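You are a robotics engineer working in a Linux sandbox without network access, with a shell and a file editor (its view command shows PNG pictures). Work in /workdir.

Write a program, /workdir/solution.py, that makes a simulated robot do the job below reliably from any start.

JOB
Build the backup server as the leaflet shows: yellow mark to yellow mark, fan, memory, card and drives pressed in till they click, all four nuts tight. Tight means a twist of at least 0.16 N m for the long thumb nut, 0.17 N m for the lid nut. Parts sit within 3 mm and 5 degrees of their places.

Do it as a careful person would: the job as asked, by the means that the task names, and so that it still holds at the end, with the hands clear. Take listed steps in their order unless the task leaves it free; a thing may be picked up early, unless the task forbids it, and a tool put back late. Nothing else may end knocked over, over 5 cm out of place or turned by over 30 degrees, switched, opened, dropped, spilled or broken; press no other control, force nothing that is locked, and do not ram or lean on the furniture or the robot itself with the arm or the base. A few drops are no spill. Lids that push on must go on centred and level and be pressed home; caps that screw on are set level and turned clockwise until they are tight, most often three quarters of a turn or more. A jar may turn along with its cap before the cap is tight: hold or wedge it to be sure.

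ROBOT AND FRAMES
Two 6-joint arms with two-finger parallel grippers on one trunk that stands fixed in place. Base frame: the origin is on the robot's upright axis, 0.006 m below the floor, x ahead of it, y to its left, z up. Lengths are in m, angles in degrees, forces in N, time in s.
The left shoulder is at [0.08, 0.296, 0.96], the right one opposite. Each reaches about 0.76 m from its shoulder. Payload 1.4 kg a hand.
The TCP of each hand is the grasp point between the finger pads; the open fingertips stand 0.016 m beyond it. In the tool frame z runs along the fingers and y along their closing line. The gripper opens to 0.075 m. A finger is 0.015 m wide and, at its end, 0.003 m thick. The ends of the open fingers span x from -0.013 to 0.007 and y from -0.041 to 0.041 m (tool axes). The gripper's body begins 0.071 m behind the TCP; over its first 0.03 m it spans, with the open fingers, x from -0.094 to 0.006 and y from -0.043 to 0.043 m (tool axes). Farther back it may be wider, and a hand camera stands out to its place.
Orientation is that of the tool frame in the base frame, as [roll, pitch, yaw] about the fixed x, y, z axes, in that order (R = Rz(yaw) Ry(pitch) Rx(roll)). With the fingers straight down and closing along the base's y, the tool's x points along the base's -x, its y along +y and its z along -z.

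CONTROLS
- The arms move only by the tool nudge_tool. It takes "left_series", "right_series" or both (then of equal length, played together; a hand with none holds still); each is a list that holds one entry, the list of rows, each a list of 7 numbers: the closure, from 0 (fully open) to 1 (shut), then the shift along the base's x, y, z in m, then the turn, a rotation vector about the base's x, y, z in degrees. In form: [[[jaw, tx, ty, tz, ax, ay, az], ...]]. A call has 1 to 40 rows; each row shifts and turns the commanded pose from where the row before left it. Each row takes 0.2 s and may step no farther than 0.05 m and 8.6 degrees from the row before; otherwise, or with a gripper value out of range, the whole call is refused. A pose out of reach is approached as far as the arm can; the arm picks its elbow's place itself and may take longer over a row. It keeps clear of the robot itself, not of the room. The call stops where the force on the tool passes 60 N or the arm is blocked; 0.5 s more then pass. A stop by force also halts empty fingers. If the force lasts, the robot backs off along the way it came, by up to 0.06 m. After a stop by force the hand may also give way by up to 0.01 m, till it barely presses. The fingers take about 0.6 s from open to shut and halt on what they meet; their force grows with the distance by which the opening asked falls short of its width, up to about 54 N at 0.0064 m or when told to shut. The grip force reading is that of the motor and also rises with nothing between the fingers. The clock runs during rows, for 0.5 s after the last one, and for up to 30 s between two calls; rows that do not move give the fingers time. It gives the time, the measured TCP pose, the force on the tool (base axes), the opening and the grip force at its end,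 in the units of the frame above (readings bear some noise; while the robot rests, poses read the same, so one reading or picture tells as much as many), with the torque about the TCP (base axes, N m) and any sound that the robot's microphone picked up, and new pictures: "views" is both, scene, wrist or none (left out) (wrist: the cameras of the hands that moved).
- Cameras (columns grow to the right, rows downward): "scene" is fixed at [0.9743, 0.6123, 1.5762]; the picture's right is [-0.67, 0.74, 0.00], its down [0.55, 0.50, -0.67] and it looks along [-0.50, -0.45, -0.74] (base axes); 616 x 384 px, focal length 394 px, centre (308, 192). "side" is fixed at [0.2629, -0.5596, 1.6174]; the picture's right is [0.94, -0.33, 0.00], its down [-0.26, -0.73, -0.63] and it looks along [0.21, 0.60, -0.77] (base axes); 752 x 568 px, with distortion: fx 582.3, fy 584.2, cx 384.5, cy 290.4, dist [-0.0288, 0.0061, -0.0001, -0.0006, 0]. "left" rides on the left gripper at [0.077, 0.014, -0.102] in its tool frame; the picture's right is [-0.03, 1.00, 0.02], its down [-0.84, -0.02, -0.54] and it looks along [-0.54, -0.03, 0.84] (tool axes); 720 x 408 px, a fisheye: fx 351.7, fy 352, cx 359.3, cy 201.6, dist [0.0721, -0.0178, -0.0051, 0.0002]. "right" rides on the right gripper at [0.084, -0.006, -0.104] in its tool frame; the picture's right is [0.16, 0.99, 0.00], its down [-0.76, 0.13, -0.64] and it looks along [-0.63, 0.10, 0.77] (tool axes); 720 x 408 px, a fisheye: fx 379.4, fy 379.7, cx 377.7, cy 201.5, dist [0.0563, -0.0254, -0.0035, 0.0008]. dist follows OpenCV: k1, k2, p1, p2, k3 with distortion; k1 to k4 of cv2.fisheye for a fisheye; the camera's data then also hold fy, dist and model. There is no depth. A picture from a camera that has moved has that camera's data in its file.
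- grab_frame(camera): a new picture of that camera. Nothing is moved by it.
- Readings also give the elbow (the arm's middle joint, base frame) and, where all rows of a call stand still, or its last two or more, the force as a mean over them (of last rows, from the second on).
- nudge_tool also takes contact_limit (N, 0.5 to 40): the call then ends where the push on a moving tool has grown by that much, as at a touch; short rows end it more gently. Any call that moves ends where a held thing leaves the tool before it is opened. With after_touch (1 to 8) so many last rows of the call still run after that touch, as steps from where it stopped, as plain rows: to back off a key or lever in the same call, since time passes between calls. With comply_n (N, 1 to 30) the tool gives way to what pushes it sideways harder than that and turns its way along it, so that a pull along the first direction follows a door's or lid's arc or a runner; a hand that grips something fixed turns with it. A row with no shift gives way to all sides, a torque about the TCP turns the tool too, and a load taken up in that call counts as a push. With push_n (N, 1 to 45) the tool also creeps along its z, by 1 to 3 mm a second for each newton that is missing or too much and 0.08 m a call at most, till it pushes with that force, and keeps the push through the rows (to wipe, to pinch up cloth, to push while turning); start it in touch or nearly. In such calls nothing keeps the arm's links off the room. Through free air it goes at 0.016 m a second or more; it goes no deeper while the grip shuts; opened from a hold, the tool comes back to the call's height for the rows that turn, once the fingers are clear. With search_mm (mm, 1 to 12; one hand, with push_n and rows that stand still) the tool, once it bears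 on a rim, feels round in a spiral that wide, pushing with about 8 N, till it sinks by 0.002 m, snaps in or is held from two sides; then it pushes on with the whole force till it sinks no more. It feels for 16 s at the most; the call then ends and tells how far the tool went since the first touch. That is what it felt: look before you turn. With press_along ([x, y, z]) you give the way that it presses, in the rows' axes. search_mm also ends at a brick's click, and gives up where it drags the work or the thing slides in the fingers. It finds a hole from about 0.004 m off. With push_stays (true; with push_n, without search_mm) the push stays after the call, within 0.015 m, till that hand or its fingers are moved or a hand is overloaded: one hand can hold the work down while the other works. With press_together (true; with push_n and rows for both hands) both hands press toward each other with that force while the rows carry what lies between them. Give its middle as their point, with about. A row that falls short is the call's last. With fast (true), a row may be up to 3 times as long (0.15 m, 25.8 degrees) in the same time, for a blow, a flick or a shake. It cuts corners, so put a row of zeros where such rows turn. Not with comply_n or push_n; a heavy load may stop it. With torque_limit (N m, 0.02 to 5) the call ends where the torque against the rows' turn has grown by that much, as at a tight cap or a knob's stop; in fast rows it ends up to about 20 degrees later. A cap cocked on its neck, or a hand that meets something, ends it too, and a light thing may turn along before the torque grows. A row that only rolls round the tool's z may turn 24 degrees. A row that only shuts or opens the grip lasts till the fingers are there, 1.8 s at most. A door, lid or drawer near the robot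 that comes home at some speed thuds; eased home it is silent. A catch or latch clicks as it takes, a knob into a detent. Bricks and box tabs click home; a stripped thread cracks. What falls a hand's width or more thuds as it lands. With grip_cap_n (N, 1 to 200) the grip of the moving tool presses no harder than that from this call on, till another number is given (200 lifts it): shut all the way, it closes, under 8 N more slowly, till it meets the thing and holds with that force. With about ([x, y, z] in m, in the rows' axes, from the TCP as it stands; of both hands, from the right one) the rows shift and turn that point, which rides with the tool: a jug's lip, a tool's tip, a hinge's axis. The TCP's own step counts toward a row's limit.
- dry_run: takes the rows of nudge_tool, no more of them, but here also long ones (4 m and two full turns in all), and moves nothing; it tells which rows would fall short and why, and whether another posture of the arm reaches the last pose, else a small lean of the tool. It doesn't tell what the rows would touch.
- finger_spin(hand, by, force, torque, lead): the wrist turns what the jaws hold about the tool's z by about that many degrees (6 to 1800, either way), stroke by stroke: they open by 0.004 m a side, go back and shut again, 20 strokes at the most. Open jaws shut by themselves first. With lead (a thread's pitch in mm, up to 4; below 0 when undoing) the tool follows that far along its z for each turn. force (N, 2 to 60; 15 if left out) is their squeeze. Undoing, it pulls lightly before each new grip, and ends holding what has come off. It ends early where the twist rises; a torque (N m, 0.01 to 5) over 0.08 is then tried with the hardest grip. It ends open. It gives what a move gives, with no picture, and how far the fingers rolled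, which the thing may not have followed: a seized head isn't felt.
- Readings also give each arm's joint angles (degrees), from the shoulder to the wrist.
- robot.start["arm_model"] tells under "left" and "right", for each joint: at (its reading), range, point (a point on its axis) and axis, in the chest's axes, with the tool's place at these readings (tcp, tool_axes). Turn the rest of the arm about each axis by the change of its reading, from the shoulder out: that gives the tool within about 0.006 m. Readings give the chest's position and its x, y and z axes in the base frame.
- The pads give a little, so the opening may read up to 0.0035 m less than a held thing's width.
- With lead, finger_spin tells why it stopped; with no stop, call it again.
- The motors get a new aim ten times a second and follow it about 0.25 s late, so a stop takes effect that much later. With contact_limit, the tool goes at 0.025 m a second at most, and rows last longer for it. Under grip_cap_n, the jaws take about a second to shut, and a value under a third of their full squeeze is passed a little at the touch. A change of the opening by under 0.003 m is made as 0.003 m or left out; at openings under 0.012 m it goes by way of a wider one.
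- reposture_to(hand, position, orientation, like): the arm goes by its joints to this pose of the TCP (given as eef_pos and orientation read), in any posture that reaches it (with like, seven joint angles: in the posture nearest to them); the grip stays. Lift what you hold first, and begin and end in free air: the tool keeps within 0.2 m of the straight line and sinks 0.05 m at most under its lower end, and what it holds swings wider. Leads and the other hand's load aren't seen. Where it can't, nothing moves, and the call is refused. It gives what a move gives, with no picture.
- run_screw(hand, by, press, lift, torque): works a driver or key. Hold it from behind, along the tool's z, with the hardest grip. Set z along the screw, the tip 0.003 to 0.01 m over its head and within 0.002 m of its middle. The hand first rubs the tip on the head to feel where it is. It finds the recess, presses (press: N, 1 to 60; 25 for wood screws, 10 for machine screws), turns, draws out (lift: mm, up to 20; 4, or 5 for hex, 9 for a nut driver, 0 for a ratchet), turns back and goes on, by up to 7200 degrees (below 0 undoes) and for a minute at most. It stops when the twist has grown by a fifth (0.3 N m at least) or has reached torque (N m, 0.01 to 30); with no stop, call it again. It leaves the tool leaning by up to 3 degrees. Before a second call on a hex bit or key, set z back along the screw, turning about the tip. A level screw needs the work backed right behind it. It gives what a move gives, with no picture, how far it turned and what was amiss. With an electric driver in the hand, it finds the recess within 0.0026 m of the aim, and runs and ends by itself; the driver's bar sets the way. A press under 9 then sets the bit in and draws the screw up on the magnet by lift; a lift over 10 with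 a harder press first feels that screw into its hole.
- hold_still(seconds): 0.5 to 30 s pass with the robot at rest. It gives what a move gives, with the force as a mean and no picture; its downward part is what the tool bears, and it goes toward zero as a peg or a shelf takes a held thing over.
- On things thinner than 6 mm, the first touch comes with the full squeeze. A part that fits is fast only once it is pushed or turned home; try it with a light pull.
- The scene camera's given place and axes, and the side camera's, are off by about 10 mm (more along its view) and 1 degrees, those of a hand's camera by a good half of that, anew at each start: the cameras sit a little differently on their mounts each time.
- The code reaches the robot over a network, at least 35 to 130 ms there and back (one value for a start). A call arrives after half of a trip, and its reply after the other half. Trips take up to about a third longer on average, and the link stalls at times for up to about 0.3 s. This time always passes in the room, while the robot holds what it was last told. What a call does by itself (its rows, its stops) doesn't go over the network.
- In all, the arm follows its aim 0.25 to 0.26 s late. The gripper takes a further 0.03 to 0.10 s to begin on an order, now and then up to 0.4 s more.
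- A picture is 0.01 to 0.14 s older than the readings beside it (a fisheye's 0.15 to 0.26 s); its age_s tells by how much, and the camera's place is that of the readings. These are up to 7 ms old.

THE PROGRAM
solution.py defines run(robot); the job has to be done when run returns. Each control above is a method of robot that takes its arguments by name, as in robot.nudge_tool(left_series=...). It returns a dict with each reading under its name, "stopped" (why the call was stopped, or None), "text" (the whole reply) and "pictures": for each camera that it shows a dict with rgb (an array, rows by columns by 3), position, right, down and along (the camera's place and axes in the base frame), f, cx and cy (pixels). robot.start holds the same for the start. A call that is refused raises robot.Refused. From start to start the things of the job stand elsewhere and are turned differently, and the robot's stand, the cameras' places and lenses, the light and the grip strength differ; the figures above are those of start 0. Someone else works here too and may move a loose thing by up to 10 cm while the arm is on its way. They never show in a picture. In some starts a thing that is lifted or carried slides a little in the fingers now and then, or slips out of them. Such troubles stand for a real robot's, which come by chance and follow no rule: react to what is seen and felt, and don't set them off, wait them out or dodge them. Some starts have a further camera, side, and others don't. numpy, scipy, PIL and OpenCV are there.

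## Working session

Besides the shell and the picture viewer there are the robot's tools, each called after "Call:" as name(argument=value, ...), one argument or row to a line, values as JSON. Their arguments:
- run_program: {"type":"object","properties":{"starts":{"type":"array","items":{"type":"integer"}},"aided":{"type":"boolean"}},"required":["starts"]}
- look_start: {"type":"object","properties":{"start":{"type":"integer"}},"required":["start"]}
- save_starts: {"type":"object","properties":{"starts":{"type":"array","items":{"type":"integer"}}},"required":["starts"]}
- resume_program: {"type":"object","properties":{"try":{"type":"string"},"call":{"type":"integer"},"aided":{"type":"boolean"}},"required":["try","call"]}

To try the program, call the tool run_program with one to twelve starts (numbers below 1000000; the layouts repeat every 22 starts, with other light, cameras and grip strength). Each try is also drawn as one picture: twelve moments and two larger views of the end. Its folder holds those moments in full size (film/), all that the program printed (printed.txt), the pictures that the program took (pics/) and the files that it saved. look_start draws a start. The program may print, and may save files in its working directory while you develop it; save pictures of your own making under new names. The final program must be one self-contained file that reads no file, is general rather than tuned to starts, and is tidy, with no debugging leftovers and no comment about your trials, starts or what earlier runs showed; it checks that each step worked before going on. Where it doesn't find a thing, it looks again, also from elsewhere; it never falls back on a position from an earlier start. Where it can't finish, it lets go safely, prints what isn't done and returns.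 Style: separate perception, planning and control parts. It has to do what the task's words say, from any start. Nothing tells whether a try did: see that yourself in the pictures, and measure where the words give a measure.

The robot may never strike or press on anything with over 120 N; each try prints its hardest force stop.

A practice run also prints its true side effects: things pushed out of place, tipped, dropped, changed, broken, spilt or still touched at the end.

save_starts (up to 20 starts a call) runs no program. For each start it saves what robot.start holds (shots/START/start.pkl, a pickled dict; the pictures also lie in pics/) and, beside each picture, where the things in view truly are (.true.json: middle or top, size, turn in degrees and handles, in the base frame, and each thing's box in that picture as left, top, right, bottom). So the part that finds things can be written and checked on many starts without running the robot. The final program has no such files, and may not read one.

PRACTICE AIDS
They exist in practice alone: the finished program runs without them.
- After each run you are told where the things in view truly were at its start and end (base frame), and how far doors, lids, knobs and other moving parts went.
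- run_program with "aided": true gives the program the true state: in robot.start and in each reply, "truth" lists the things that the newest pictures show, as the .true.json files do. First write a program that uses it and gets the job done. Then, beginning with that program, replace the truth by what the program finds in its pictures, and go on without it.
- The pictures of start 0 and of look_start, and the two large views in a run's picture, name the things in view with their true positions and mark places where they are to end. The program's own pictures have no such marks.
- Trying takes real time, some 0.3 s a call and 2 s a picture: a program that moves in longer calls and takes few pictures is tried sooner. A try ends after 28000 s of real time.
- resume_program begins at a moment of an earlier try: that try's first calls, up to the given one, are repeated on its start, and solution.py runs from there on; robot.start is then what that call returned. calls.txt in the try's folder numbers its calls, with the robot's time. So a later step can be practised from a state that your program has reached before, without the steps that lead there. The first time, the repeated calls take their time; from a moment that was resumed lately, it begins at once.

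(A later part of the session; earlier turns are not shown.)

Call:
run_program(
  starts=[44,45,47,48,53,55,78,62],
  aided=true,
)

```text
start 44: the program ran to its end; ended at 1480 s after 932 calls; force stops 1, the hardest at 61 N; side effects: sv nut1 on the floor; sv board is still touched; sv lid is still touched; sv board was pushed out of place; sv lid was dropped, not set down; picture: runs/016_start44/film.png
truly, at the start (base frame, m): server frame middle [0.534, 0.158, 0.797], turned -67.0 degrees; processor middle [0.404, -0.091, 0.763], turned -8.0 degrees; heat sink middle [0.432, -0.204, 0.765], turned -83.0 degrees; server lid middle [0.501, 0.441, 0.768], turned -170.0 degrees; long thumb nut middle [0.526, -0.197, 0.773], turned -53.0 degrees; long thumb nut middle [0.575, -0.182, 0.761], turned 48.0 degrees; processor fan middle [0.513, -0.304, 0.753], turned -70.0 degrees; memory module middle [0.474, -0.111, 0.768], turned -74.0 degrees; memory module middle [0.51, -0.101, 0.768], turned -74.0 degrees; network card middle [0.546, -0.089, 0.779], turned -164.0 degrees; backup drive middle [0.584, -0.08, 0.786], turned 16.0 degrees; backup drive middle [0.621, -0.069, 0.786], turned 16.0 degrees; lid nut middle [0.32, 0.5, 0.762], turned 78.0 degrees; lid nut middle [0.393, 0.066, 0.754], turned -33.0 degrees; lid board middle [0.482, 0.43, 0.75], turned -81.0 degrees; server parts board middle [0.52, -0.132, 0.759], turned -74.0 degrees
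truly, at the end (base frame, m): server frame middle [0.458, 0.077, 0.797], turned -100.0 degrees; processor middle [0.461, 0.095, 0.765], turned -100.0 degrees; heat sink middle [0.461, 0.096, 0.778], turned -100.0 degrees; server lid middle [0.227, 0.441, 0.832], turned -146.0 degrees; long thumb nut middle [0.454, 0.055, 0.794], turned -14.0 degrees; long thumb nut middle [0.227, -0.28, 0.013], turned 106.0 degrees; processor fan middle [0.461, 0.096, 0.793], turned -10.0 degrees; memory module middle [0.514, 0.086, 0.774], turned -100.0 degrees; memory module middle [0.407, 0.104, 0.774], turned -100.0 degrees; network card middle [0.474, 0.171, 0.784], turned -99.0 degrees; backup drive middle [0.447, 0.011, 0.789], turned -100.0 degrees; backup drive middle [0.477, -0.175, 0.791], turned -43.0 degrees; lid nut middle [0.32, 0.5, 0.762], turned 78.0 degrees; lid nut middle [0.394, 0.454, 0.762], turned 119.0 degrees; lid board middle [0.482, 0.43, 0.75], turned -81.0 degrees; server parts board middle [0.332, -0.153, 0.798], turned -138.0 degrees
truly, parts that move: door lever turns from 0 (shut) to 40 (open) degrees: -0 at the start, -0 to -0 on the way, -0 at the end
Not done: long thumb nut, memory module, backup drive, backup drive, server lid, lid nut, lid nut.

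start 45: the program ran to its end; ended at 1812 s after 983 calls; force stops 1, the hardest at 60 N; side effects: sv board hangs over the edge; sv frame hangs over the edge; picture: runs/016_start45/film.png
truly, at the start (base frame, m): server frame middle [0.588, -0.006, 0.797], turned -92.0 degrees; processor middle [0.389, -0.2, 0.762], turned 1.0 degrees; heat sink middle [0.347, -0.371, 0.764], turned 48.0 degrees; server lid middle [0.602, 0.328, 0.767], turned 7.0 degrees; long thumb nut middle [0.436, -0.343, 0.76], turned 90.0 degrees; long thumb nut middle [0.502, -0.36, 0.772], turned 170.0 degrees; processor fan middle [0.557, -0.444, 0.751], turned -6.0 degrees; memory module middle [0.447, -0.251, 0.768], turned -92.0 degrees; memory module middle [0.486, -0.252, 0.768], turned -92.0 degrees; network card middle [0.525, -0.253, 0.779], turned 178.0 degrees; backup drive middle [0.566, -0.255, 0.786], turned -2.0 degrees; backup drive middle [0.607, -0.257, 0.786], turned -2.0 degrees; lid nut middle [0.444, 0.083, 0.752], turned 144.0 degrees; lid nut middle [0.407, 0.41, 0.752], turned 84.0 degrees; server parts board middle [0.486, -0.286, 0.758], turned -92.0 degrees; lid board middle [0.552, 0.277, 0.748], turned -91.0 degrees
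truly, at the end (base frame, m): server frame middle [0.283, -0.345, 0.796], turned 180.0 degrees; processor middle [0.303, -0.345, 0.763], turned 180.0 degrees; heat sink middle [0.302, -0.344, 0.777], turned 0.0 degrees; server lid middle [0.602, 0.328, 0.767], turned 7.0 degrees; long thumb nut middle [0.537, -0.544, 0.76], turned 130.0 degrees; long thumb nut middle [0.26, -0.345, 0.792], turned -52.0 degrees; processor fan middle [0.302, -0.344, 0.792], turned 0.0 degrees; memory module middle [0.286, -0.392, 0.765], turned 178.0 degrees; memory module middle [0.522, -0.451, 0.768], turned -51.0 degrees; network card middle [0.383, -0.345, 0.784], turned 179.0 degrees; backup drive middle [0.213, -0.344, 0.787], turned 180.0 degrees; backup drive middle [0.616, -0.372, 0.786], turned 39.0 degrees; lid nut middle [0.409, 0.24, 0.76], turned -116.0 degrees; lid nut middle [0.407, 0.41, 0.752], turned 84.0 degrees; door lever middle [0.132, 0.773, 1.025], turned to -0.0 degrees (shut 0.0, open 40.0); server parts board middle [0.546, -0.478, 0.758], turned -51.0 degrees
truly, parts that move: door lever turns from 0 (shut) to 40 (open) degrees: -0 at the start, -0 to -0 on the way, -0 at the end
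Not done: long thumb nut, memory module, memory module, backup drive, server lid, lid nut, lid nut.

start 47: the program ran to its end; ended at 1607 s after 875 calls; force stops 0; side effects: sv nut1 on the floor; sv board was pushed out of place; sv frame hangs over the edge; picture: runs/016_start47/film.png
truly, at the start (base frame, m): server frame middle [0.543, 0.057, 0.794], turned -68.0 degrees; processor middle [0.402, -0.137, 0.759], turned -172.0 degrees; heat sink middle [0.375, -0.3, 0.761], turned 79.0 degrees; server lid middle [0.527, 0.359, 0.764], turned -171.0 degrees; long thumb nut middle [0.445, -0.3, 0.769], turned 126.0 degrees; long thumb nut middle [0.538, -0.285, 0.757], turned -115.0 degrees; processor fan middle [0.654, -0.374, 0.749], turned -71.0 degrees; memory module middle [0.464, -0.185, 0.765], turned -91.0 degrees; memory module middle [0.502, -0.185, 0.765], turned -91.0 degrees; network card middle [0.54, -0.185, 0.775], turned 179.0 degrees; backup drive middle [0.58, -0.187, 0.782], turned -1.0 degrees; backup drive middle [0.619, -0.187, 0.782], turned -1.0 degrees; lid nut middle [0.305, 0.348, 0.75], turned -91.0 degrees; lid nut middle [0.32, 0.152, 0.75], turned 14.0 degrees; lid board middle [0.502, 0.346, 0.746], turned -84.0 degrees; server parts board middle [0.502, -0.218, 0.755], turned -91.0 degrees
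truly, at the end (base frame, m): server frame middle [0.341, -0.061, 0.794], turned -129.0 degrees; processor middle [0.353, -0.046, 0.761], turned -129.0 degrees; heat sink middle [0.298, -0.05, 0.773], turned 134.0 degrees; server lid middle [0.527, 0.359, 0.764], turned -171.0 degrees; long thumb nut middle [0.3, -0.097, 0.761], turned 138.0 degrees; long thumb nut middle [0.101, -0.539, 0.01], turned -103.0 degrees; processor fan middle [0.297, -0.049, 0.788], turned 44.0 degrees; memory module middle [0.618, -0.341, 0.756], turned 174.0 degrees; memory module middle [0.445, -0.344, 0.748], turned 130.0 degrees; network card middle [0.399, 0.011, 0.781], turned -129.0 degrees; backup drive middle [0.65, -0.228, 0.782], turned 32.0 degrees; backup drive middle [0.684, -0.207, 0.782], turned 32.0 degrees; lid nut middle [0.305, 0.348, 0.75], turned -91.0 degrees; lid nut middle [0.39, 0.248, 0.758], turned 104.0 degrees; lid board middle [0.502, 0.346, 0.746], turned -84.0 degrees; door lever middle [0.049, 0.8, 1.023], turned to -0.0 degrees (shut 0.0, open 40.0)
truly, parts that move: door lever turns from 0 (shut) to 40 (open) degrees: -0 at the start, -0 to -0 on the way, -0 at the end
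Not done: long thumb nut, memory module, memory module, network card, backup drive, backup drive, server lid, lid nut, lid nut.

start 48: the program ran to its end; ended at 1524 s after 952 calls; force stops 0; side effects: none; picture: runs/016_start48/film.png
truly, at the start (base frame, m): server frame middle [0.558, 0.068, 0.803], turned -71.0 degrees; processor middle [0.445, -0.148, 0.766], turned 151.0 degrees; heat sink middle [0.489, -0.395, 0.76], turned 175.0 degrees; server lid middle [0.483, 0.402, 0.771], turned 34.0 degrees; long thumb nut middle [0.5, -0.33, 0.777], turned -113.0 degrees; long thumb nut middle [0.594, -0.317, 0.764], turned 1.0 degrees; processor fan middle [0.427, -0.28, 0.763], turned 129.0 degrees; memory module middle [0.502, -0.218, 0.772], turned -95.0 degrees; memory module middle [0.548, -0.195, 0.772], turned -94.0 degrees; network card middle [0.589, -0.197, 0.783], turned 176.0 degrees; backup drive middle [0.631, -0.2, 0.791], turned -4.0 degrees; backup drive middle [0.673, -0.203, 0.791], turned -4.0 degrees; lid nut middle [0.384, 0.122, 0.756], turned -165.0 degrees; lid nut middle [0.339, 0.068, 0.756], turned 5.0 degrees; lid board middle [0.498, 0.358, 0.752], turned -78.0 degrees; server parts board middle [0.547, -0.23, 0.762], turned -94.0 degrees
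truly, at the end (base frame, m): server frame middle [0.428, 0.047, 0.803], turned -93.0 degrees; processor middle [0.429, 0.067, 0.768], turned -93.0 degrees; heat sink middle [0.428, 0.067, 0.783], turned -93.0 degrees; server lid middle [0.483, 0.402, 0.771], turned 34.0 degrees; long thumb nut middle [0.427, 0.023, 0.801], turned -69.0 degrees; long thumb nut middle [0.431, 0.111, 0.801], turned -89.0 degrees; processor fan middle [0.428, 0.067, 0.799], turned -93.0 degrees; memory module middle [0.486, 0.064, 0.778], turned -93.0 degrees; memory module middle [0.471, 0.055, 0.77], turned -93.0 degrees; network card middle [0.432, 0.149, 0.789], turned -93.0 degrees; backup drive middle [0.631, -0.2, 0.791], turned -4.0 degrees; backup drive middle [0.673, -0.203, 0.791], turned -4.0 degrees; lid nut middle [0.503, 0.271, 0.764], turned 14.0 degrees; lid nut middle [0.356, -0.191, 0.756], turned -113.0 degrees; lid board middle [0.498, 0.358, 0.752], turned -78.0 degrees; door lever middle [0.071, 0.782, 1.028], turned to -0.0 degrees (shut 0.0, open 40.0)
truly, parts that move: door lever turns from 0 (shut) to 40 (open) degrees: -0 at the start, -0 to -0 on the way, -0 at the end
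Not done: memory module, memory module, backup drive, backup drive, server lid, lid nut, lid nut.

start 53: the program ran to its end; ended at 1737 s after 1032 calls; force stops 0; side effects: none; picture: runs/016_start53/film.png
truly, at the start (base frame, m): server frame middle [0.552, -0.025, 0.792], turned 95.0 degrees; processor middle [0.395, -0.219, 0.758], turned 26.0 degrees; heat sink middle [0.407, -0.396, 0.76], turned 74.0 degrees; server lid middle [0.53, 0.28, 0.763], turned -7.0 degrees; long thumb nut middle [0.481, -0.358, 0.768], turned -72.0 degrees; long thumb nut middle [0.515, -0.378, 0.768], turned -165.0 degrees; processor fan middle [0.587, -0.453, 0.748], turned 73.0 degrees; memory module middle [0.462, -0.258, 0.764], turned -83.0 degrees; memory module middle [0.499, -0.253, 0.764], turned -83.0 degrees; network card middle [0.536, -0.248, 0.774], turned -173.0 degrees; backup drive middle [0.575, -0.244, 0.781], turned 7.0 degrees; backup drive middle [0.614, -0.239, 0.781], turned 7.0 degrees; lid nut middle [0.458, 0.119, 0.749], turned -180.0 degrees; lid nut middle [0.411, 0.131, 0.749], turned -82.0 degrees; server parts board middle [0.504, -0.285, 0.754], turned -83.0 degrees; lid board middle [0.517, 0.28, 0.745], turned -96.0 degrees
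truly, at the end (base frame, m): server frame middle [0.41, -0.034, 0.792], turned 86.0 degrees; processor middle [0.409, -0.053, 0.76], turned 87.0 degrees; heat sink middle [0.409, -0.053, 0.774], turned 86.0 degrees; server lid middle [0.409, -0.035, 0.844], turned -94.0 degrees; long thumb nut middle [0.411, -0.012, 0.79], turned 169.0 degrees; long thumb nut middle [0.406, -0.094, 0.79], turned 20.0 degrees; processor fan middle [0.409, -0.053, 0.789], turned 176.0 degrees; memory module middle [0.353, -0.049, 0.77], turned 86.0 degrees; memory module middle [0.462, -0.056, 0.769], turned 86.0 degrees; network card middle [0.404, -0.13, 0.78], turned 87.0 degrees; backup drive middle [0.414, 0.032, 0.785], turned 87.0 degrees; backup drive middle [0.416, 0.06, 0.785], turned 87.0 degrees; lid nut middle [0.459, 0.054, 0.841], turned 92.0 degrees; lid nut middle [0.336, 0.082, 0.841], turned -172.0 degrees; door lever middle [0.096, 0.747, 1.022], turned to -0.0 degrees (shut 0.0, open 40.0); server parts board middle [0.498, -0.285, 0.754], turned -83.0 degrees
truly, parts that move: door lever turns from 0 (shut) to 40 (open) degrees: -0 at the start, -0 to -0 on the way, -0 at the end
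Not done: memory module, lid nut.

start 55: the program ran to its end; ended at 1722 s after 818 calls; force stops 0; side effects: sv fan on the floor; sv board was pushed out of place; picture: runs/016_start55/film.png
truly, at the start (base frame, m): server frame middle [0.539, -0.005, 0.801], turned -84.0 degrees; processor middle [0.417, -0.193, 0.766], turned -7.0 degrees; heat sink middle [0.557, -0.435, 0.76], turned 180.0 degrees; server lid middle [0.559, 0.246, 0.771], turned -173.0 degrees; long thumb nut middle [0.458, -0.366, 0.776], turned -62.0 degrees; long thumb nut middle [0.542, -0.348, 0.776], turned -150.0 degrees; processor fan middle [0.41, -0.434, 0.756], turned -93.0 degrees; memory module middle [0.477, -0.238, 0.772], turned -93.0 degrees; memory module middle [0.515, -0.24, 0.772], turned -93.0 degrees; network card middle [0.553, -0.241, 0.782], turned 177.0 degrees; backup drive middle [0.593, -0.245, 0.789], turned -3.0 degrees; backup drive middle [0.633, -0.247, 0.789], turned -3.0 degrees; lid nut middle [0.357, 0.135, 0.757], turned 153.0 degrees; lid nut middle [0.365, 0.268, 0.757], turned -61.0 degrees; server parts board middle [0.514, -0.273, 0.762], turned -93.0 degrees; lid board middle [0.546, 0.259, 0.752], turned -82.0 degrees
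truly, at the end (base frame, m): 
truly, parts that move: door lever turns from 0 (shut) to 40 (open) degrees: -0 at the start, -0 to -0 on the way, -0 at the end
Not done: processor, heat sink, long thumb nut, long thumb nut, processor fan, backup drive, backup drive, lid nut, lid nut.

start 78: the program ran to its end; ended at 1613 s after 785 calls; force stops 0; side effects: sv board was pushed out of place; picture: runs/016_start78/film.png
truly, at the start (base frame, m): server frame middle [0.427, 0.16, 0.792], turned 169.0 degrees; processor middle [0.317, -0.071, 0.755], turned 160.0 degrees; heat sink middle [0.302, -0.233, 0.757], turned 69.0 degrees; server lid middle [0.482, 0.429, 0.76], turned 164.0 degrees; long thumb nut middle [0.404, -0.216, 0.766], turned -107.0 degrees; long thumb nut middle [0.479, -0.204, 0.766], turned -121.0 degrees; processor fan middle [0.406, -0.255, 0.752], turned 156.0 degrees; memory module middle [0.389, -0.108, 0.761], turned -80.0 degrees; memory module middle [0.429, -0.102, 0.761], turned -80.0 degrees; network card middle [0.469, -0.094, 0.772], turned -170.0 degrees; backup drive middle [0.511, -0.088, 0.78], turned 10.0 degrees; backup drive middle [0.553, -0.08, 0.78], turned 10.0 degrees; lid nut middle [0.304, 0.558, 0.747], turned 71.0 degrees; lid nut middle [0.264, 0.159, 0.745], turned 80.0 degrees; lid board middle [0.459, 0.436, 0.741], turned -106.0 degrees; server parts board middle [0.436, -0.136, 0.75], turned -80.0 degrees
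truly, at the end (base frame, m): server frame middle [0.385, 0.001, 0.792], turned -155.0 degrees; heat sink middle [0.402, 0.009, 0.772], turned 26.0 degrees; server lid middle [0.482, 0.429, 0.76], turned 164.0 degrees; long thumb nut middle [0.363, -0.009, 0.788], turned -80.0 degrees; long thumb nut middle [0.379, -0.213, 0.753], turned -67.0 degrees; processor fan middle [0.461, -0.332, 0.752], turned 166.0 degrees; memory module middle [0.429, -0.045, 0.767], turned -154.0 degrees; memory module middle [0.377, 0.064, 0.767], turned -155.0 degrees; network card middle [0.474, 0.043, 0.778], turned -155.0 degrees; backup drive middle [0.537, -0.15, 0.78], turned 21.0 degrees; backup drive middle [0.576, -0.135, 0.78], turned 21.0 degrees; lid nut middle [0.304, 0.558, 0.747], turned 71.0 degrees; lid nut middle [0.456, 0.361, 0.756], turned -92.0 degrees; lid board middle [0.459, 0.436, 0.741], turned -106.0 degrees; server parts board middle [0.473, -0.215, 0.75], turned -69.0 degrees
Not done: long thumb nut, processor fan, network card, backup drive, backup drive, server lid, lid nut, lid nut.

start 62: the program ran to its end; ended at 1511 s after 906 calls; force stops 1, the hardest at 60 N; side effects: none; picture: runs/016_start62/film.png
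truly, at the start (base frame, m): server frame middle [0.539, 0.019, 0.79], turned -78.0 degrees; processor middle [0.42, -0.206, 0.755], turned -5.0 degrees; heat sink middle [0.401, -0.357, 0.757], turned 14.0 degrees; server lid middle [0.566, 0.339, 0.759], turned 176.0 degrees; long thumb nut middle [0.518, -0.37, 0.753], turned 44.0 degrees; long thumb nut middle [0.549, -0.387, 0.753], turned 120.0 degrees; processor fan middle [0.349, -0.159, 0.744], turned -144.0 degrees; memory module middle [0.474, -0.274, 0.761], turned -93.0 degrees; memory module middle [0.519, -0.254, 0.761], turned -95.0 degrees; network card middle [0.558, -0.257, 0.771], turned 175.0 degrees; backup drive middle [0.579, -0.28, 0.778], turned -14.0 degrees; backup drive middle [0.638, -0.265, 0.778], turned -5.0 degrees; lid nut middle [0.375, 0.116, 0.745], turned -53.0 degrees; lid nut middle [0.345, 0.058, 0.745], turned 138.0 degrees; lid board middle [0.531, 0.33, 0.741], turned -93.0 degrees; server parts board middle [0.517, -0.288, 0.751], turned -95.0 degrees
truly, at the end (base frame, m): server frame middle [0.409, 0.014, 0.79], turned -144.0 degrees; processor middle [0.425, 0.026, 0.757], turned -143.0 degrees; heat sink middle [0.424, 0.026, 0.771], turned 36.0 degrees; server lid middle [0.566, 0.339, 0.759], turned 176.0 degrees; long thumb nut middle [0.391, 0.001, 0.787], turned 19.0 degrees; long thumb nut middle [0.459, 0.051, 0.787], turned 121.0 degrees; processor fan middle [0.343, -0.159, 0.744], turned -145.0 degrees; memory module middle [0.492, -0.272, 0.75], turned -93.0 degrees; memory module middle [0.42, -0.364, 0.748], turned 122.0 degrees; network card middle [0.485, 0.07, 0.777], turned -144.0 degrees; backup drive middle [0.575, -0.276, 0.778], turned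 -12.0 degrees; backup drive middle [0.634, -0.258, 0.778], turned -3.0 degrees; lid nut middle [0.407, 0.425, 0.753], turned 33.0 degrees; lid nut middle [0.403, 0.353, 0.753], turned -177.0 degrees; lid board middle [0.531, 0.33, 0.741], turned -93.0 degrees; server parts board middle [0.514, -0.285, 0.751], turned -93.0 degrees
truly, parts that move: door lever turns from 0 (shut) to 40 (open) degrees: -0 at the start, -0 to -0 on the way, -0 at the end
Not done: processor fan, memory module, memory module, network card, backup drive, backup drive, server lid, lid nut, lid nut.
```

```bash
cd /workdir; ls; wc -l src/*; ls runs | tail -10; ls runs/016_start53 | head -30; wc -l runs/016_start*/say.txt
```

```text
bench
dev
old
pics
runs
shots
solution.py
src
start0
surv
tools
v
   235 src/a_geometry.py
   163 src/b_models.py
   213 src/c_view.py
   257 src/d_belief.py
   172 src/e_scene.py
   182 src/f_charts.py
   161 src/g_survey.py
   197 src/h_paths.py
   116 src/i_grasps.py
   172 src/j_itinerary.py
   116 src/k_frame.py
   116 src/l_rig.py
   184 src/m_hands.py
   153 src/o_fitting.py
    73 src/p_nuts.py
   216 src/z_job.py
  2726 total
015_start8
015_start9
016_start44
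016_start45
016_start47
016_start48
016_start53
016_start55
016_start62
016_start78
calls.txt
ck_ov0_78.pkl
ck_ov10_831.pkl
ck_ov11_907.pkl
ck_ov1_134.pkl
ck_ov2_181.pkl
ck_ov3_220.pkl
ck_ov4_254.pkl
ck_ov5_368.pkl
ck_ov6_545.pkl
ck_ov7_679.pkl
ck_ov8_748.pkl
ck_ov9_793.pkl
ck_p0_123.pkl
ck_p10_867.pkl
ck_p11_1031.pkl
ck_p1_168.pkl
ck_p2_204.pkl
ck_p3_236.pkl
ck_p4_351.pkl
ck_p5_530.pkl
ck_p6_662.pkl
ck_p7_732.pkl
ck_p8_776.pkl
ck_p9_815.pkl
ck_pf_63.pkl
ck_survey_16.pkl
ck_survey_643.pkl
ck_survey_891.pkl
ck_survey_991.pkl
   536 runs/016_start44/say.txt
   465 runs/016_start45/say.txt
   417 runs/016_start47/say.txt
   481 runs/016_start48/say.txt
   530 runs/016_start53/say.txt
   348 runs/016_start55/say.txt
   415 runs/016_start62/say.txt
   356 runs/016_start78/say.txt
  3548 total
```

```bash
cd /workdir; cat src/z_job.py
```

```text
# =============================================================================
# The job
# =============================================================================

# Stations of the left and the right camera over the table: bearing, radius, height, tilt, lean and roll.
HALF_SWEEP = [((-5, 0.30, 0.94, -12, 0, 0), (42, 0.33, 0.94, -5, 0, -20)),
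              ((0, 0.42, 0.95, 8, -15, 80), (30, 0.46, 0.95, 15, 10, -90)),
              ((0, 0.44, 0.95, 10, 10, -80), (20, 0.44, 0.95, 10, -10, 70))]
SWEEP = np.array([[(-22, 0.36, 0.94, 0, -10, 70)] * 2, *HALF_SWEEP, *(pair[::-1] for pair in HALF_SWEEP[::-1]),
                  [(-40, 0.26, 0.95, -12, 0, 0)] * 2])
TRIES = 7


class Job:
    """The leaflet's steps in their order, each checked before the next."""

    def __init__(self, robot):
        self.scene = Scene(robot.start)
        self.rig = Rig(robot, self.scene)
        self.hands = Hands(self.rig)
        self.sweeps = 0
        self.placed, self.clicks_before, self.done = {}, 0, []

    def look_round(self):
        """Surveys the table, each time from other places."""
        for arm in self.scene.arms if self.scene.frame.found else []:
            self.hands.park(arm)
            self.rig.open(arm)
        change = np.sin(2.2 * self.sweeps) * np.array([(10, 0.02, 0, 8, 0, 25), (-10, 0.02, 0, 8, 0, -25)])
        self.sweeps += 1
        Survey(self.scene, self.rig.sweep(SWEEP + change)).find_all()

    def find(self, things, sweeps):
        for _ in range(sweeps):
            if not all(thing.found for thing in things):
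                self.look_round()

    def bring_frame(self):
        """Slides the frame to where the arms can work on it, after putting aside what lies in its way."""
        scene, hands = self.scene, self.hands
        for _ in range(3):
            way = frame_way(scene)
            if not way:
                return
            for part in in_the_way(scene, way):
                hold = way_aside(scene, part, way)[0]
                hands.pick(hold, part)
                hands.set_down(hold.arm, way_aside(scene, part, way, present_hold(hold.arm))[1])
            hands.slide_frame(way)

    def fetch(self, seat):
        """Gets a part for the seat into a hand that can seat it, and gives their fitting."""
        scene, hands = self.scene, self.hands
        for _ in range(6):
            if not any(arm.load for arm in scene.arms):
                self.pick_for(seat)
            arm, = (arm for arm in scene.arms if arm.load)
            move = Itinerary(scene, arm.load, seat).from_hold(present_hold(arm))
            if move.action == SEAT:
                return Fitting(hands, arm, arm.load, seat, move.target)
            if move.action is None:
                break
            (hands.hand_over if move.action == HAND_OVER else hands.set_down)(arm, move.target)
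        raise Setback(f'the {seat.kind.name} does not come to lie right in a hand')

    def pick_for(self, seat):
        scene = self.scene
        self.find([part for part in scene.parts if part.kind is seat.kind], 1)
        moves = {part: Itinerary(scene, part, seat).from_rest() for part in scene.loose_parts() if part.kind is seat.kind}
        if not any(move.action for move in moves.values()):
            raise Setback(f'no {seat.kind.name} is within reach')
        part = min(moves, key=lambda part: moves[part].cost)
        self.hands.pick(moves[part].hold, part)

    def place(self, seat):
        """Puts a part into the seat and lets go of it."""
        fitting = self.fetch(seat)
        fitting.come_over()
        self.clicks_before = self.rig.clicks
        if seat.kind is PROCESSOR:
            fitting.lay()
        else:
            fitting.enter()
        if seat.clicks and self.rig.clicks == self.clicks_before:
            fitting.press_in()
        self.placed[seat] = fitting.part
        self.hands.let_go(fitting.arm, self.scene.frame)
        self.inspect(seat, fitting.watchers)

    def errors(self, seat):
        """How far the part in a seat is from home: sideways, upwards, and in degrees."""
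        part, home = self.placed[seat], self.scene.seat_pose(seat)
        step = step_between(home, part.pose)
        return norm(step[:2]), step[2], part.kind.apart(home, part.pose)

    def inspect(self, seat, arms):
        """Looks at the part in a seat; one that has come out of it counts as loose again."""
        scene, part = self.scene, self.placed[seat]
        seen = part in self.rig.look(arms, dict.fromkeys(scene.landmarks() + [part]))
        aside, height, angle = self.errors(seat)
        if self.rig.clicks == self.clicks_before and (not seen or aside > 4.5 * MM or height > (seat.entered + 2) * MM or angle > 20):
            del self.placed[seat]
            part.ride_on(scene.table, doubt(2, 5))
            part.parent = part.parent if seen else None
            raise Setback(f'the {part.kind.name} has not stayed in its seat')

    def bed_in(self, seat):
        """Rubs the processor about under the fingertips, so that it drops off the rim of its socket."""
        scene, part = self.scene, self.placed[seat]
        hold = touch_on(scene, part, seat)
        self.hands.touch(hold, part)
        part.ride_on(hold.arm.tool, doubt(0, 0))
        try:
            fitting = Fitting(self.hands, hold.arm, part, seat, np.eye(4))
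            fitting.rub(star_strokes(6, 8, fitting.radius), -np.inf)
            self.rig.lead({hold.arm: [hold.arm.tool.pose]})
        finally:
            part.put(scene.frame, scene.seat_pose(seat), doubt(1.5, 2))
        self.hands.withdraw(hold.arm)
        self.rig.open(hold.arm)
        self.inspect(seat, [hold.arm])

    def press_home(self, seat):
        """Presses a part down with the fingertips, towards its higher end."""
        part = self.placed[seat]
        end = np.array(seat.slot) * MM
        hold = touch_on(self.scene, part, seat, end * np.clip(part.pose[2, :3] @ end / (3 * MM), -0.6, 0.6))
        self.hands.touch(hold, part)
        self.hands.press_on(hold.arm, carry(hold.arm.tool.pose, FINGERTIPS), PRESSES)
        self.hands.withdraw(hold.arm)
        part.loosen(doubt((0.5, 0.5, 3), 2))
        self.inspect(seat, [hold.arm])

    def screw_down(self, seat):
        spanner = Spanner(self.hands, self.placed[seat], seat)
        tight = spanner.run_down()
        self.placed[seat].put(self.scene.frame, self.scene.seat_pose(seat), doubt((0.5, 0.5, 1.5 if tight else 5), 1))
        self.inspect(seat, [spanner.arm])
        if not tight:
            raise Setback(f'the {seat.kind.name} is not tight yet')

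    def is_home(self, seat):
        aside, height, angle = self.errors(seat)
        return aside < 3 * MM and height < 2.2 * MM and angle < 4 and (self.rig.clicks > self.clicks_before or not seat.clicks)

    def install(self, seat):
        if seat not in self.placed:
            self.place(seat)
        if seat.kind is PROCESSOR:
            self.bed_in(seat)
        elif seat.kind.round:
            self.screw_down(seat)
        elif seat.clicks and not self.is_home(seat):
            self.press_home(seat)
        if not self.is_home(seat):
            raise Setback(f'the {seat.kind.name} is not home yet')
        self.done.append(seat)

    def recover(self):
        """Gets the hands into free air, and sees what they still hold."""
        for arm in self.scene.arms:
            with suppress(Setback):
                if not arm.load:
                    self.rig.open(arm, arm.opening + RELEASE_SPREAD)
                if arm.tool.pose[2, 3] < self.scene.table.pose[2, 3] + 0.16:
                    self.rig.lead({arm: [raised(arm, arm.tool.pose, 0.035, 0)]})
                if arm.load:
                    self.hands.check_load(arm)

    def empty_hands(self):
        """Sets down in the open what the hands hold."""
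        for arm in self.scene.arms:
            if arm.load:
                self.hands.set_down(arm, way_aside(self.scene, arm.load, [self.scene.frame.pose] * 2, present_hold(arm))[1])

    def persist(self, step, *arguments):
        """Tries a step till it works, taking stock anew now and then, and tells whether it did."""
        for attempt in range(TRIES):
            try:
                if attempt and not any(arm.load and arm.load.kind in ON_EDGE + (PROCESSOR,) for arm in self.scene.arms):
                    if attempt % 2 == 0 or not arguments:
                        self.empty_hands()
                        self.look_round()
                step(*arguments)
                return True
            except Setback as setback:
                print(f'Setback: {setback}.')
                self.recover()
        return False

    def build(self):
        self.find(self.scene.things, 2)
        self.find([self.scene.frame], 2)
        if self.scene.frame.found:
            self.persist(self.bring_frame)
            for seat in SEATS:
                if not self.persist(self.install, seat):
                    break

    def finish(self):
        """Lets go, gets the hands clear, and tells what is left undone."""
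        with suppress(Setback):
            self.empty_hands()
        for arm in self.scene.arms:
            with suppress(Setback):
                self.hands.park(arm)
        undone = [seat.kind.name for seat in SEATS if seat not in self.done]
        print(f'Not done: {", ".join(undone)}.' if undone else 'The server is built.')


def run(robot):
    job = Job(robot)
    job.build()
    job.finish()
```

```bash
cd /workdir; cat src/l_rig.py src/m_hands.py
```

```text
# =============================================================================
# Control: moving the arms and the fingers
# =============================================================================

MOST_ROWS = 40
JOINT_STIFFNESS = np.array([1.4, 1.3, 1.5, 0.19, 0.19, 0.19])  # N m for a degree
FULL_GRIP = 200


class Rig:
    """The robot's controls. Poses given to it are true ones; it allows for sag and for the readings' errors."""

    def __init__(self, robot, scene):
        self.robot, self.scene = robot, scene
        self.closure = {arm: 0.0 for arm in scene.arms}
        self.command = {arm: arm.reading for arm in scene.arms}
        self.sag = {arm: np.zeros(6) for arm in scene.arms}
        self.clicks = 0

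    def play(self, commands, stride=0.04, **options):
        """Takes the commands of one arm or both through poses, in rows no longer than the stride."""
        rows = np.zeros((len(commands), max(len(poses) for poses in commands.values()), 6))
        for own, (arm, poses) in zip(rows, commands.items()):
            own[:len(poses)] = steps_through([self.command[arm], *poses]) * np.repeat([1, 180 / np.pi], 3)
            self.command[arm] = poses[-1]
        widest = 16 if options.get('fast') else min(8.2, 1000 * stride)
        shares = np.maximum(norm(rows[..., :3]) / stride, norm(rows[..., 3:]) / widest).max(0).astype(int) + 1
        rows = np.repeat(rows / shares[:, None], shares, axis=1)
        fell_short = set()
        for batch in np.array_split(rows, 1 + (shares.sum() - 1) // MOST_ROWS, axis=1):
            series = {arm.name + '_series': [np.insert(own, 0, self.closure[arm], axis=1).tolist()]
                      for arm, own in zip(commands, batch)}
            reply = self.robot.nudge_tool(**series, **options)
            self.scene.read(reply)
            self.clicks += len(re.findall('snap|click', ''.join(re.findall('heard.*', reply['text']))))
            fell_short |= {arm for arm in commands if reply['stopped'] or f'{arm.name} hand out of' in reply['text']}
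            if reply['stopped']:
                break
        for arm in fell_short:
            self.command[arm], self.sag[arm] = arm.reading, np.zeros(6)
        if reply['stopped']:
            raise Setback(reply['stopped'].split(';')[0])
        return reply

    def wait(self, arms, rows=1, **options):
        return self.play({arm: [self.command[arm]] * rows for arm in arms}, **options)

    def sweep(self, stations):
        """Takes both cameras through stations high over the table, and gives the replies with their pictures."""
        replies = []
        for pair in stations:
            goals = {arm: polar_pose(arm, *station) for arm, station in zip(self.scene.arms, pair)}
            self.swing({arm: [arm.linkage.angles, arm.linkage.backward(goal)] for arm, goal in goals.items()})
            replies.append(self.wait(self.scene.arms, views='wrist'))
        return replies

    def sights(self, arms):
        pictures = self.wait(arms, views='wrist')['pictures']
        return [Sight(self.scene, arm, pictures[arm.name]) for arm in arms]

    def look(self, arms, things):
        """Brings things up to date from new pictures, and gives those that were seen."""
        sights = self.sights(arms)
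        return [thing for thing in things if track(sights, thing)]

    def open(self, arm, width=FULL_OPENING):
        self.closure[arm] = max(0.0, 1 - width / FULL_OPENING)
        if abs(arm.opening - width) > MM:
            self.wait([arm], 2)

    def shut(self, arm, force):
        self.closure[arm] = 1.0
        self.wait([arm], 3, grip_cap_n=force)

    def take_as_free(self, arm):
        """Takes the present gap between command and reading as the one at which the tool presses on nothing."""
        self.sag[arm] = arm.linkage.backward(self.command[arm]) - arm.linkage.angles

    def commands_for(self, arm, angles):
        return arm.linkage.forward(np.clip(angles + self.sag[arm], JOINT_LOW, JOINT_HIGH))[0]

    def swing(self, ways):
        """Takes one arm or both through joint angles in free air, gently at both ends."""
        commands = {}
        for arm, stops in ways.items():
            angles = np.vstack([stops[0]] + [joint_line(arm, a, b, 0.028) for a, b in zip(stops, stops[1:])])
            eased = [angles[:2].mean(0), *angles[1:-1], angles[-2:].mean(0), angles[-1]]
            commands[arm] = self.commands_for(arm, np.array(eased))
        self.play(commands)
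        for arm in ways:
            self.take_as_free(arm)

    def travel(self, arm, goal, opening=None):
        """Goes to a pose by a free way; an empty hand can take a new opening as it goes."""
        stops = route(self.scene, arm, goal, opening or 0.0)
        if opening is not None:
            self.closure[arm] = max(0.0, 1 - opening / FULL_OPENING)
        self.swing({arm: stops})

    def lead(self, paths, stride=0.01, force=np.zeros(3), at=np.zeros(3), **options):
        """Takes one tool or both straight through poses. Held up there, a tool would exert the force at that point."""
        commands = {}
        for arm, poses in paths.items():
            angles = arm.linkage.angles_for(np.array([arm.tool.pose, *poses]) @ inverse(arm.tool.local))
            wound = force @ np.degrees(arm.linkage.twists(at)[:3]) / JOINT_STIFFNESS
            commands[arm] = self.commands_for(arm, angles[1:] + arm.linkage.angles - angles[0] + wound)
        return self.play(commands, stride, **options)

    def settle(self, arm, goal, tolerance=0.5 * MM, tries=6):
        """Goes straight to a pose in free air, and makes up for sag and friction till the readings agree."""
        for _ in range(tries):
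            if norm(step_between(arm.tool.pose, goal) * (1, 1, 0.5, 0.06, 0.06, 0.06)) > tolerance:
                self.lead({arm: [goal]})
                self.take_as_free(arm)


# =============================================================================
# Control: taking things and letting them go
# =============================================================================

GRIP_FORCES = {PROCESSOR: 12}
PADS = np.array([0, 0, 0.008])
FINGERTIPS = FINGER_REACH * Z


class Hands:
    """What the hands can do with the things of the job."""

    def __init__(self, rig):
        self.rig, self.scene = rig, rig.scene

    def park(self, arm):
        pose = polar_pose(arm, -35, 0.25, 0.99)
        if norm(step_between(arm.tool.pose, pose)[:3]) > 0.03:
            self.rig.travel(arm, pose)

    def watch(self, arm, points):
        """Brings a free hand's camera to where it sees the points, and tells whether there was such a place."""
        for pose in itertools.islice(vantages(self.scene, arm, points, (22, 35, 50), (0.2, 0.245, 0.285, 0.33)), 6):
            with suppress(Setback):
                self.rig.travel(arm, pose, FULL_OPENING)
                return True
        return False

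    def reach_for(self, hold, part):
        """Puts the open fingers round a part, looking on the way."""
        rig, arm, planned = self.rig, hold.arm, part.pose @ hold.pose
        rig.travel(arm, planned @ shift(z=-APPROACH), hold.width + PICK_SPREAD)
        part.loosen(0.05 * AT_REST)
        if not rig.look([arm], [part]) and part in self.scene.loose_parts():
            part.parent = None
            raise Setback(f'the {part.kind.name} is no longer where it was')
        if norm(step_between(planned, part.pose @ hold.pose)[:3]) > 0.015:
            raise Setback(f'the {part.kind.name} has been moved')
        rig.settle(arm, part.pose @ hold.pose @ shift(z=-0.8 * APPROACH), 1.5 * MM, 3)
        rig.settle(arm, part.pose @ hold.pose @ shift(z=-6 * MM), 1.5 * MM, 2)
        rig.look([arm], [part])
        rig.settle(arm, part.pose @ hold.pose, 0.6 * MM, 4)
        if norm(step_between(arm.tool.pose, part.pose @ hold.pose)[:3]) > 5 * MM:
            self.withdraw(arm)
            raise Setback(f'the fingers do not get round the {part.kind.name}')

    def grip(self, hold, part):
        """Shuts the fingers on a part, and opens them again unless they find it as wide as it should be."""
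        arm = hold.arm
        self.rig.shut(arm, GRIP_FORCES.get(part.kind, FULL_GRIP))
        if not max(hold.width - 5 * MM, 1.5 * MM) < arm.opening < hold.width + 2.5 * MM:
            self.rig.open(arm, hold.width + PICK_SPREAD)
            self.withdraw(arm)
            part.loosen(doubt(4, 8))
            raise Setback(f'the fingers have missed the {part.kind.name}')

    def adopt(self, arm, part):
        """Takes it that the part rides in the hand from now on, squared up by the pads."""
        local = inverse(arm.tool.pose) @ part.pose
        faces = local[:3, :3] * np.sign(local[1, :3])
        face = unit(Y - local[1, 2] * local[:3, 2]) if part.kind.round else faces[:, faces[1].argmax()]
        pinched = PADS - face * ((PADS - local[:3, 3]) @ face)
        if abs(face @ local[:3, 2]) > 0.7:
            pinched = PADS
        local = shift(y=-pinched[1]) @ turned_about(local, pinched, unit(np.cross(face, Y)), angle_between(face, Y))
        part.put(arm.tool, arm.tool.pose @ local, doubt((2, 0.5, 2), (1.5, 3, 1)))
        arm.load = part

    def pick(self, hold, part):
        """Takes a part and lifts it, straight up as far as the arm can."""
        arm = hold.arm
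        self.park(self.scene.other(arm))
        self.reach_for(hold, part)
        self.grip(hold, part)
        self.adopt(arm, part)
        self.rig.lead({arm: [raised(arm, arm.tool.pose, height, 0) for height in (0.012, 0.024, 0.036)]}, 0.007)
        self.check_load(arm)

    def check_load(self, arm):
        """Sees how the part sits in the fingers, if it still does."""
        part = arm.load
        part.loosen(doubt((1.5, 0.1, 1.5), (0.5, 3, 0.3)))
        if not self.rig.look([arm], [part]):
            part.loosen(doubt((6, 0.5, 6), (2, 20, 2)))
            self.rig.look([arm], [part])
        if arm.opening < 1.2 * MM:
            arm.load = part.parent = None
            raise Setback(f'the {part.kind.name} has slipped out of the fingers')

    def hand_over(self, arm, taking):
        """Passes the part to the other hand in the air."""
        part, giving = arm.load, present_hold(arm)
        self.park(taking.arm)
        self.rig.travel(arm, meeting_pose(self.scene, giving, taking) @ giving.pose)
        with suppress(Setback):
            self.rig.travel(taking.arm, part.pose @ taking.pose @ shift(z=-2 * APPROACH), taking.width + 2 * PICK_SPREAD)
            self.rig.look(self.scene.arms, [part])
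        self.reach_for(taking, part)
        self.grip(taking, part)
        self.let_go(arm, taking.arm.tool, PICK_SPREAD)
        self.adopt(taking.arm, part)
        self.park(arm)
        self.check_load(taking.arm)

    def set_down(self, arm, rest):
        """Stands the part in a pose in the open."""
        rig, scene, part = self.rig, self.scene, arm.load
        self.park(scene.other(arm))
        rig.travel(arm, shift(z=0.025) @ rest @ inverse(part.local))
        rig.look([arm], scene.landmarks())
        self.check_load(arm)
        rig.settle(arm, shift(z=6 * MM) @ rest @ inverse(part.local), MM, 3)
        rig.lead({arm: [shift(z=-6 * MM) @ rest @ inverse(part.local)]}, 0.003)
        self.let_go(arm, scene.table, PICK_SPREAD)
        rig.look([arm], [part])

    def let_go(self, arm, support, spread=RELEASE_SPREAD):
        """Leaves the part to what now bears it."""
        part = arm.load
        self.rig.lead({arm: [arm.tool.pose]})
        part.ride_on(support, doubt(1, 1.5))
        arm.load = None
        self.rig.open(arm, arm.opening + spread + 2 * MM)
        self.withdraw(arm)

    def slide_frame(self, way):
        """Takes the frame by two posts and slides it over the table."""
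        rig, scene, frame = self.rig, self.scene, self.scene.frame
        grasps = post_grasps(scene, way)
        for arm in grasps:
            self.park(arm)
        for arm, grasp in grasps.items():
            rig.travel(arm, raised(arm, frame.pose @ grasp @ shift(z=-APPROACH), 0.03), 0.04)
            if not rig.look([arm], [frame]):
                raise Setback('the frame is no longer where it was')
        for arm, grasp in grasps.items():
            rig.settle(arm, frame.pose @ grasp, MM, 4)
        try:
            for arm in grasps:
                rig.shut(arm, 25)
                if arm.opening < 4 * MM:
                    raise Setback('the fingers have missed a post of the frame')
            moves = swept([frame.pose, *way[1:]]) @ inverse(frame.pose)
            rig.lead({arm: moves @ arm.tool.pose for arm in grasps})
            frame.local = inverse(frame.base) @ moves[-1] @ frame.pose
        finally:
            frame.loosen(ON_TABLE)
            rig.lead({arm: [arm.tool.pose] for arm in grasps})
            for arm in grasps:
                rig.open(arm, 0.04)
            for arm in grasps:
                rig.lead({arm: [raised(arm, arm.tool.pose, 0.07)]})
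        for arm in grasps:
            rig.look([arm], [frame])
            self.park(arm)

    def withdraw(self, arm):
        """Draws the fingers back along their length, as far as the arm can."""
        poses = arm.tool.pose @ np.array([shift(z=-share * APPROACH) for share in (0.4, 0.8, 1.1)])
        self.rig.lead({arm: poses[:max(1, np.isfinite(strain(arm, poses, 0)).sum())]})

    def press_on(self, arm, point, forces):
        """Presses down at a point that the hand or its load touches, harder and harder till something clicks."""
        rig, pose, before = self.rig, arm.tool.pose, self.rig.clicks
        try:
            for force in forces:
                rig.lead({arm: [pose]}, 0.008, -force * Z, point)
                if rig.clicks > before or pose[2, 3] - arm.tool.pose[2, 3] > (8 + 0.2 * force) * MM:
                    break
        finally:
            rig.lead({arm: [pose]}, 0.03)
        return rig.clicks > before

    def touch(self, hold, part):
        """Stands the shut fingertips on a part."""
        rig, arm = self.rig, hold.arm
        self.park(self.scene.other(arm))
        rig.travel(arm, part.pose @ hold.pose @ shift(z=-0.02), 0.04)
        rig.look([arm], self.scene.landmarks() + [part])
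        rig.shut(arm, FULL_GRIP)
        rig.settle(arm, shift(z=4 * MM) @ part.pose @ hold.pose, MM, 4)
        rig.lead({arm: [shift(z=-3 * MM) @ part.pose @ hold.pose]}, 0.003)
```

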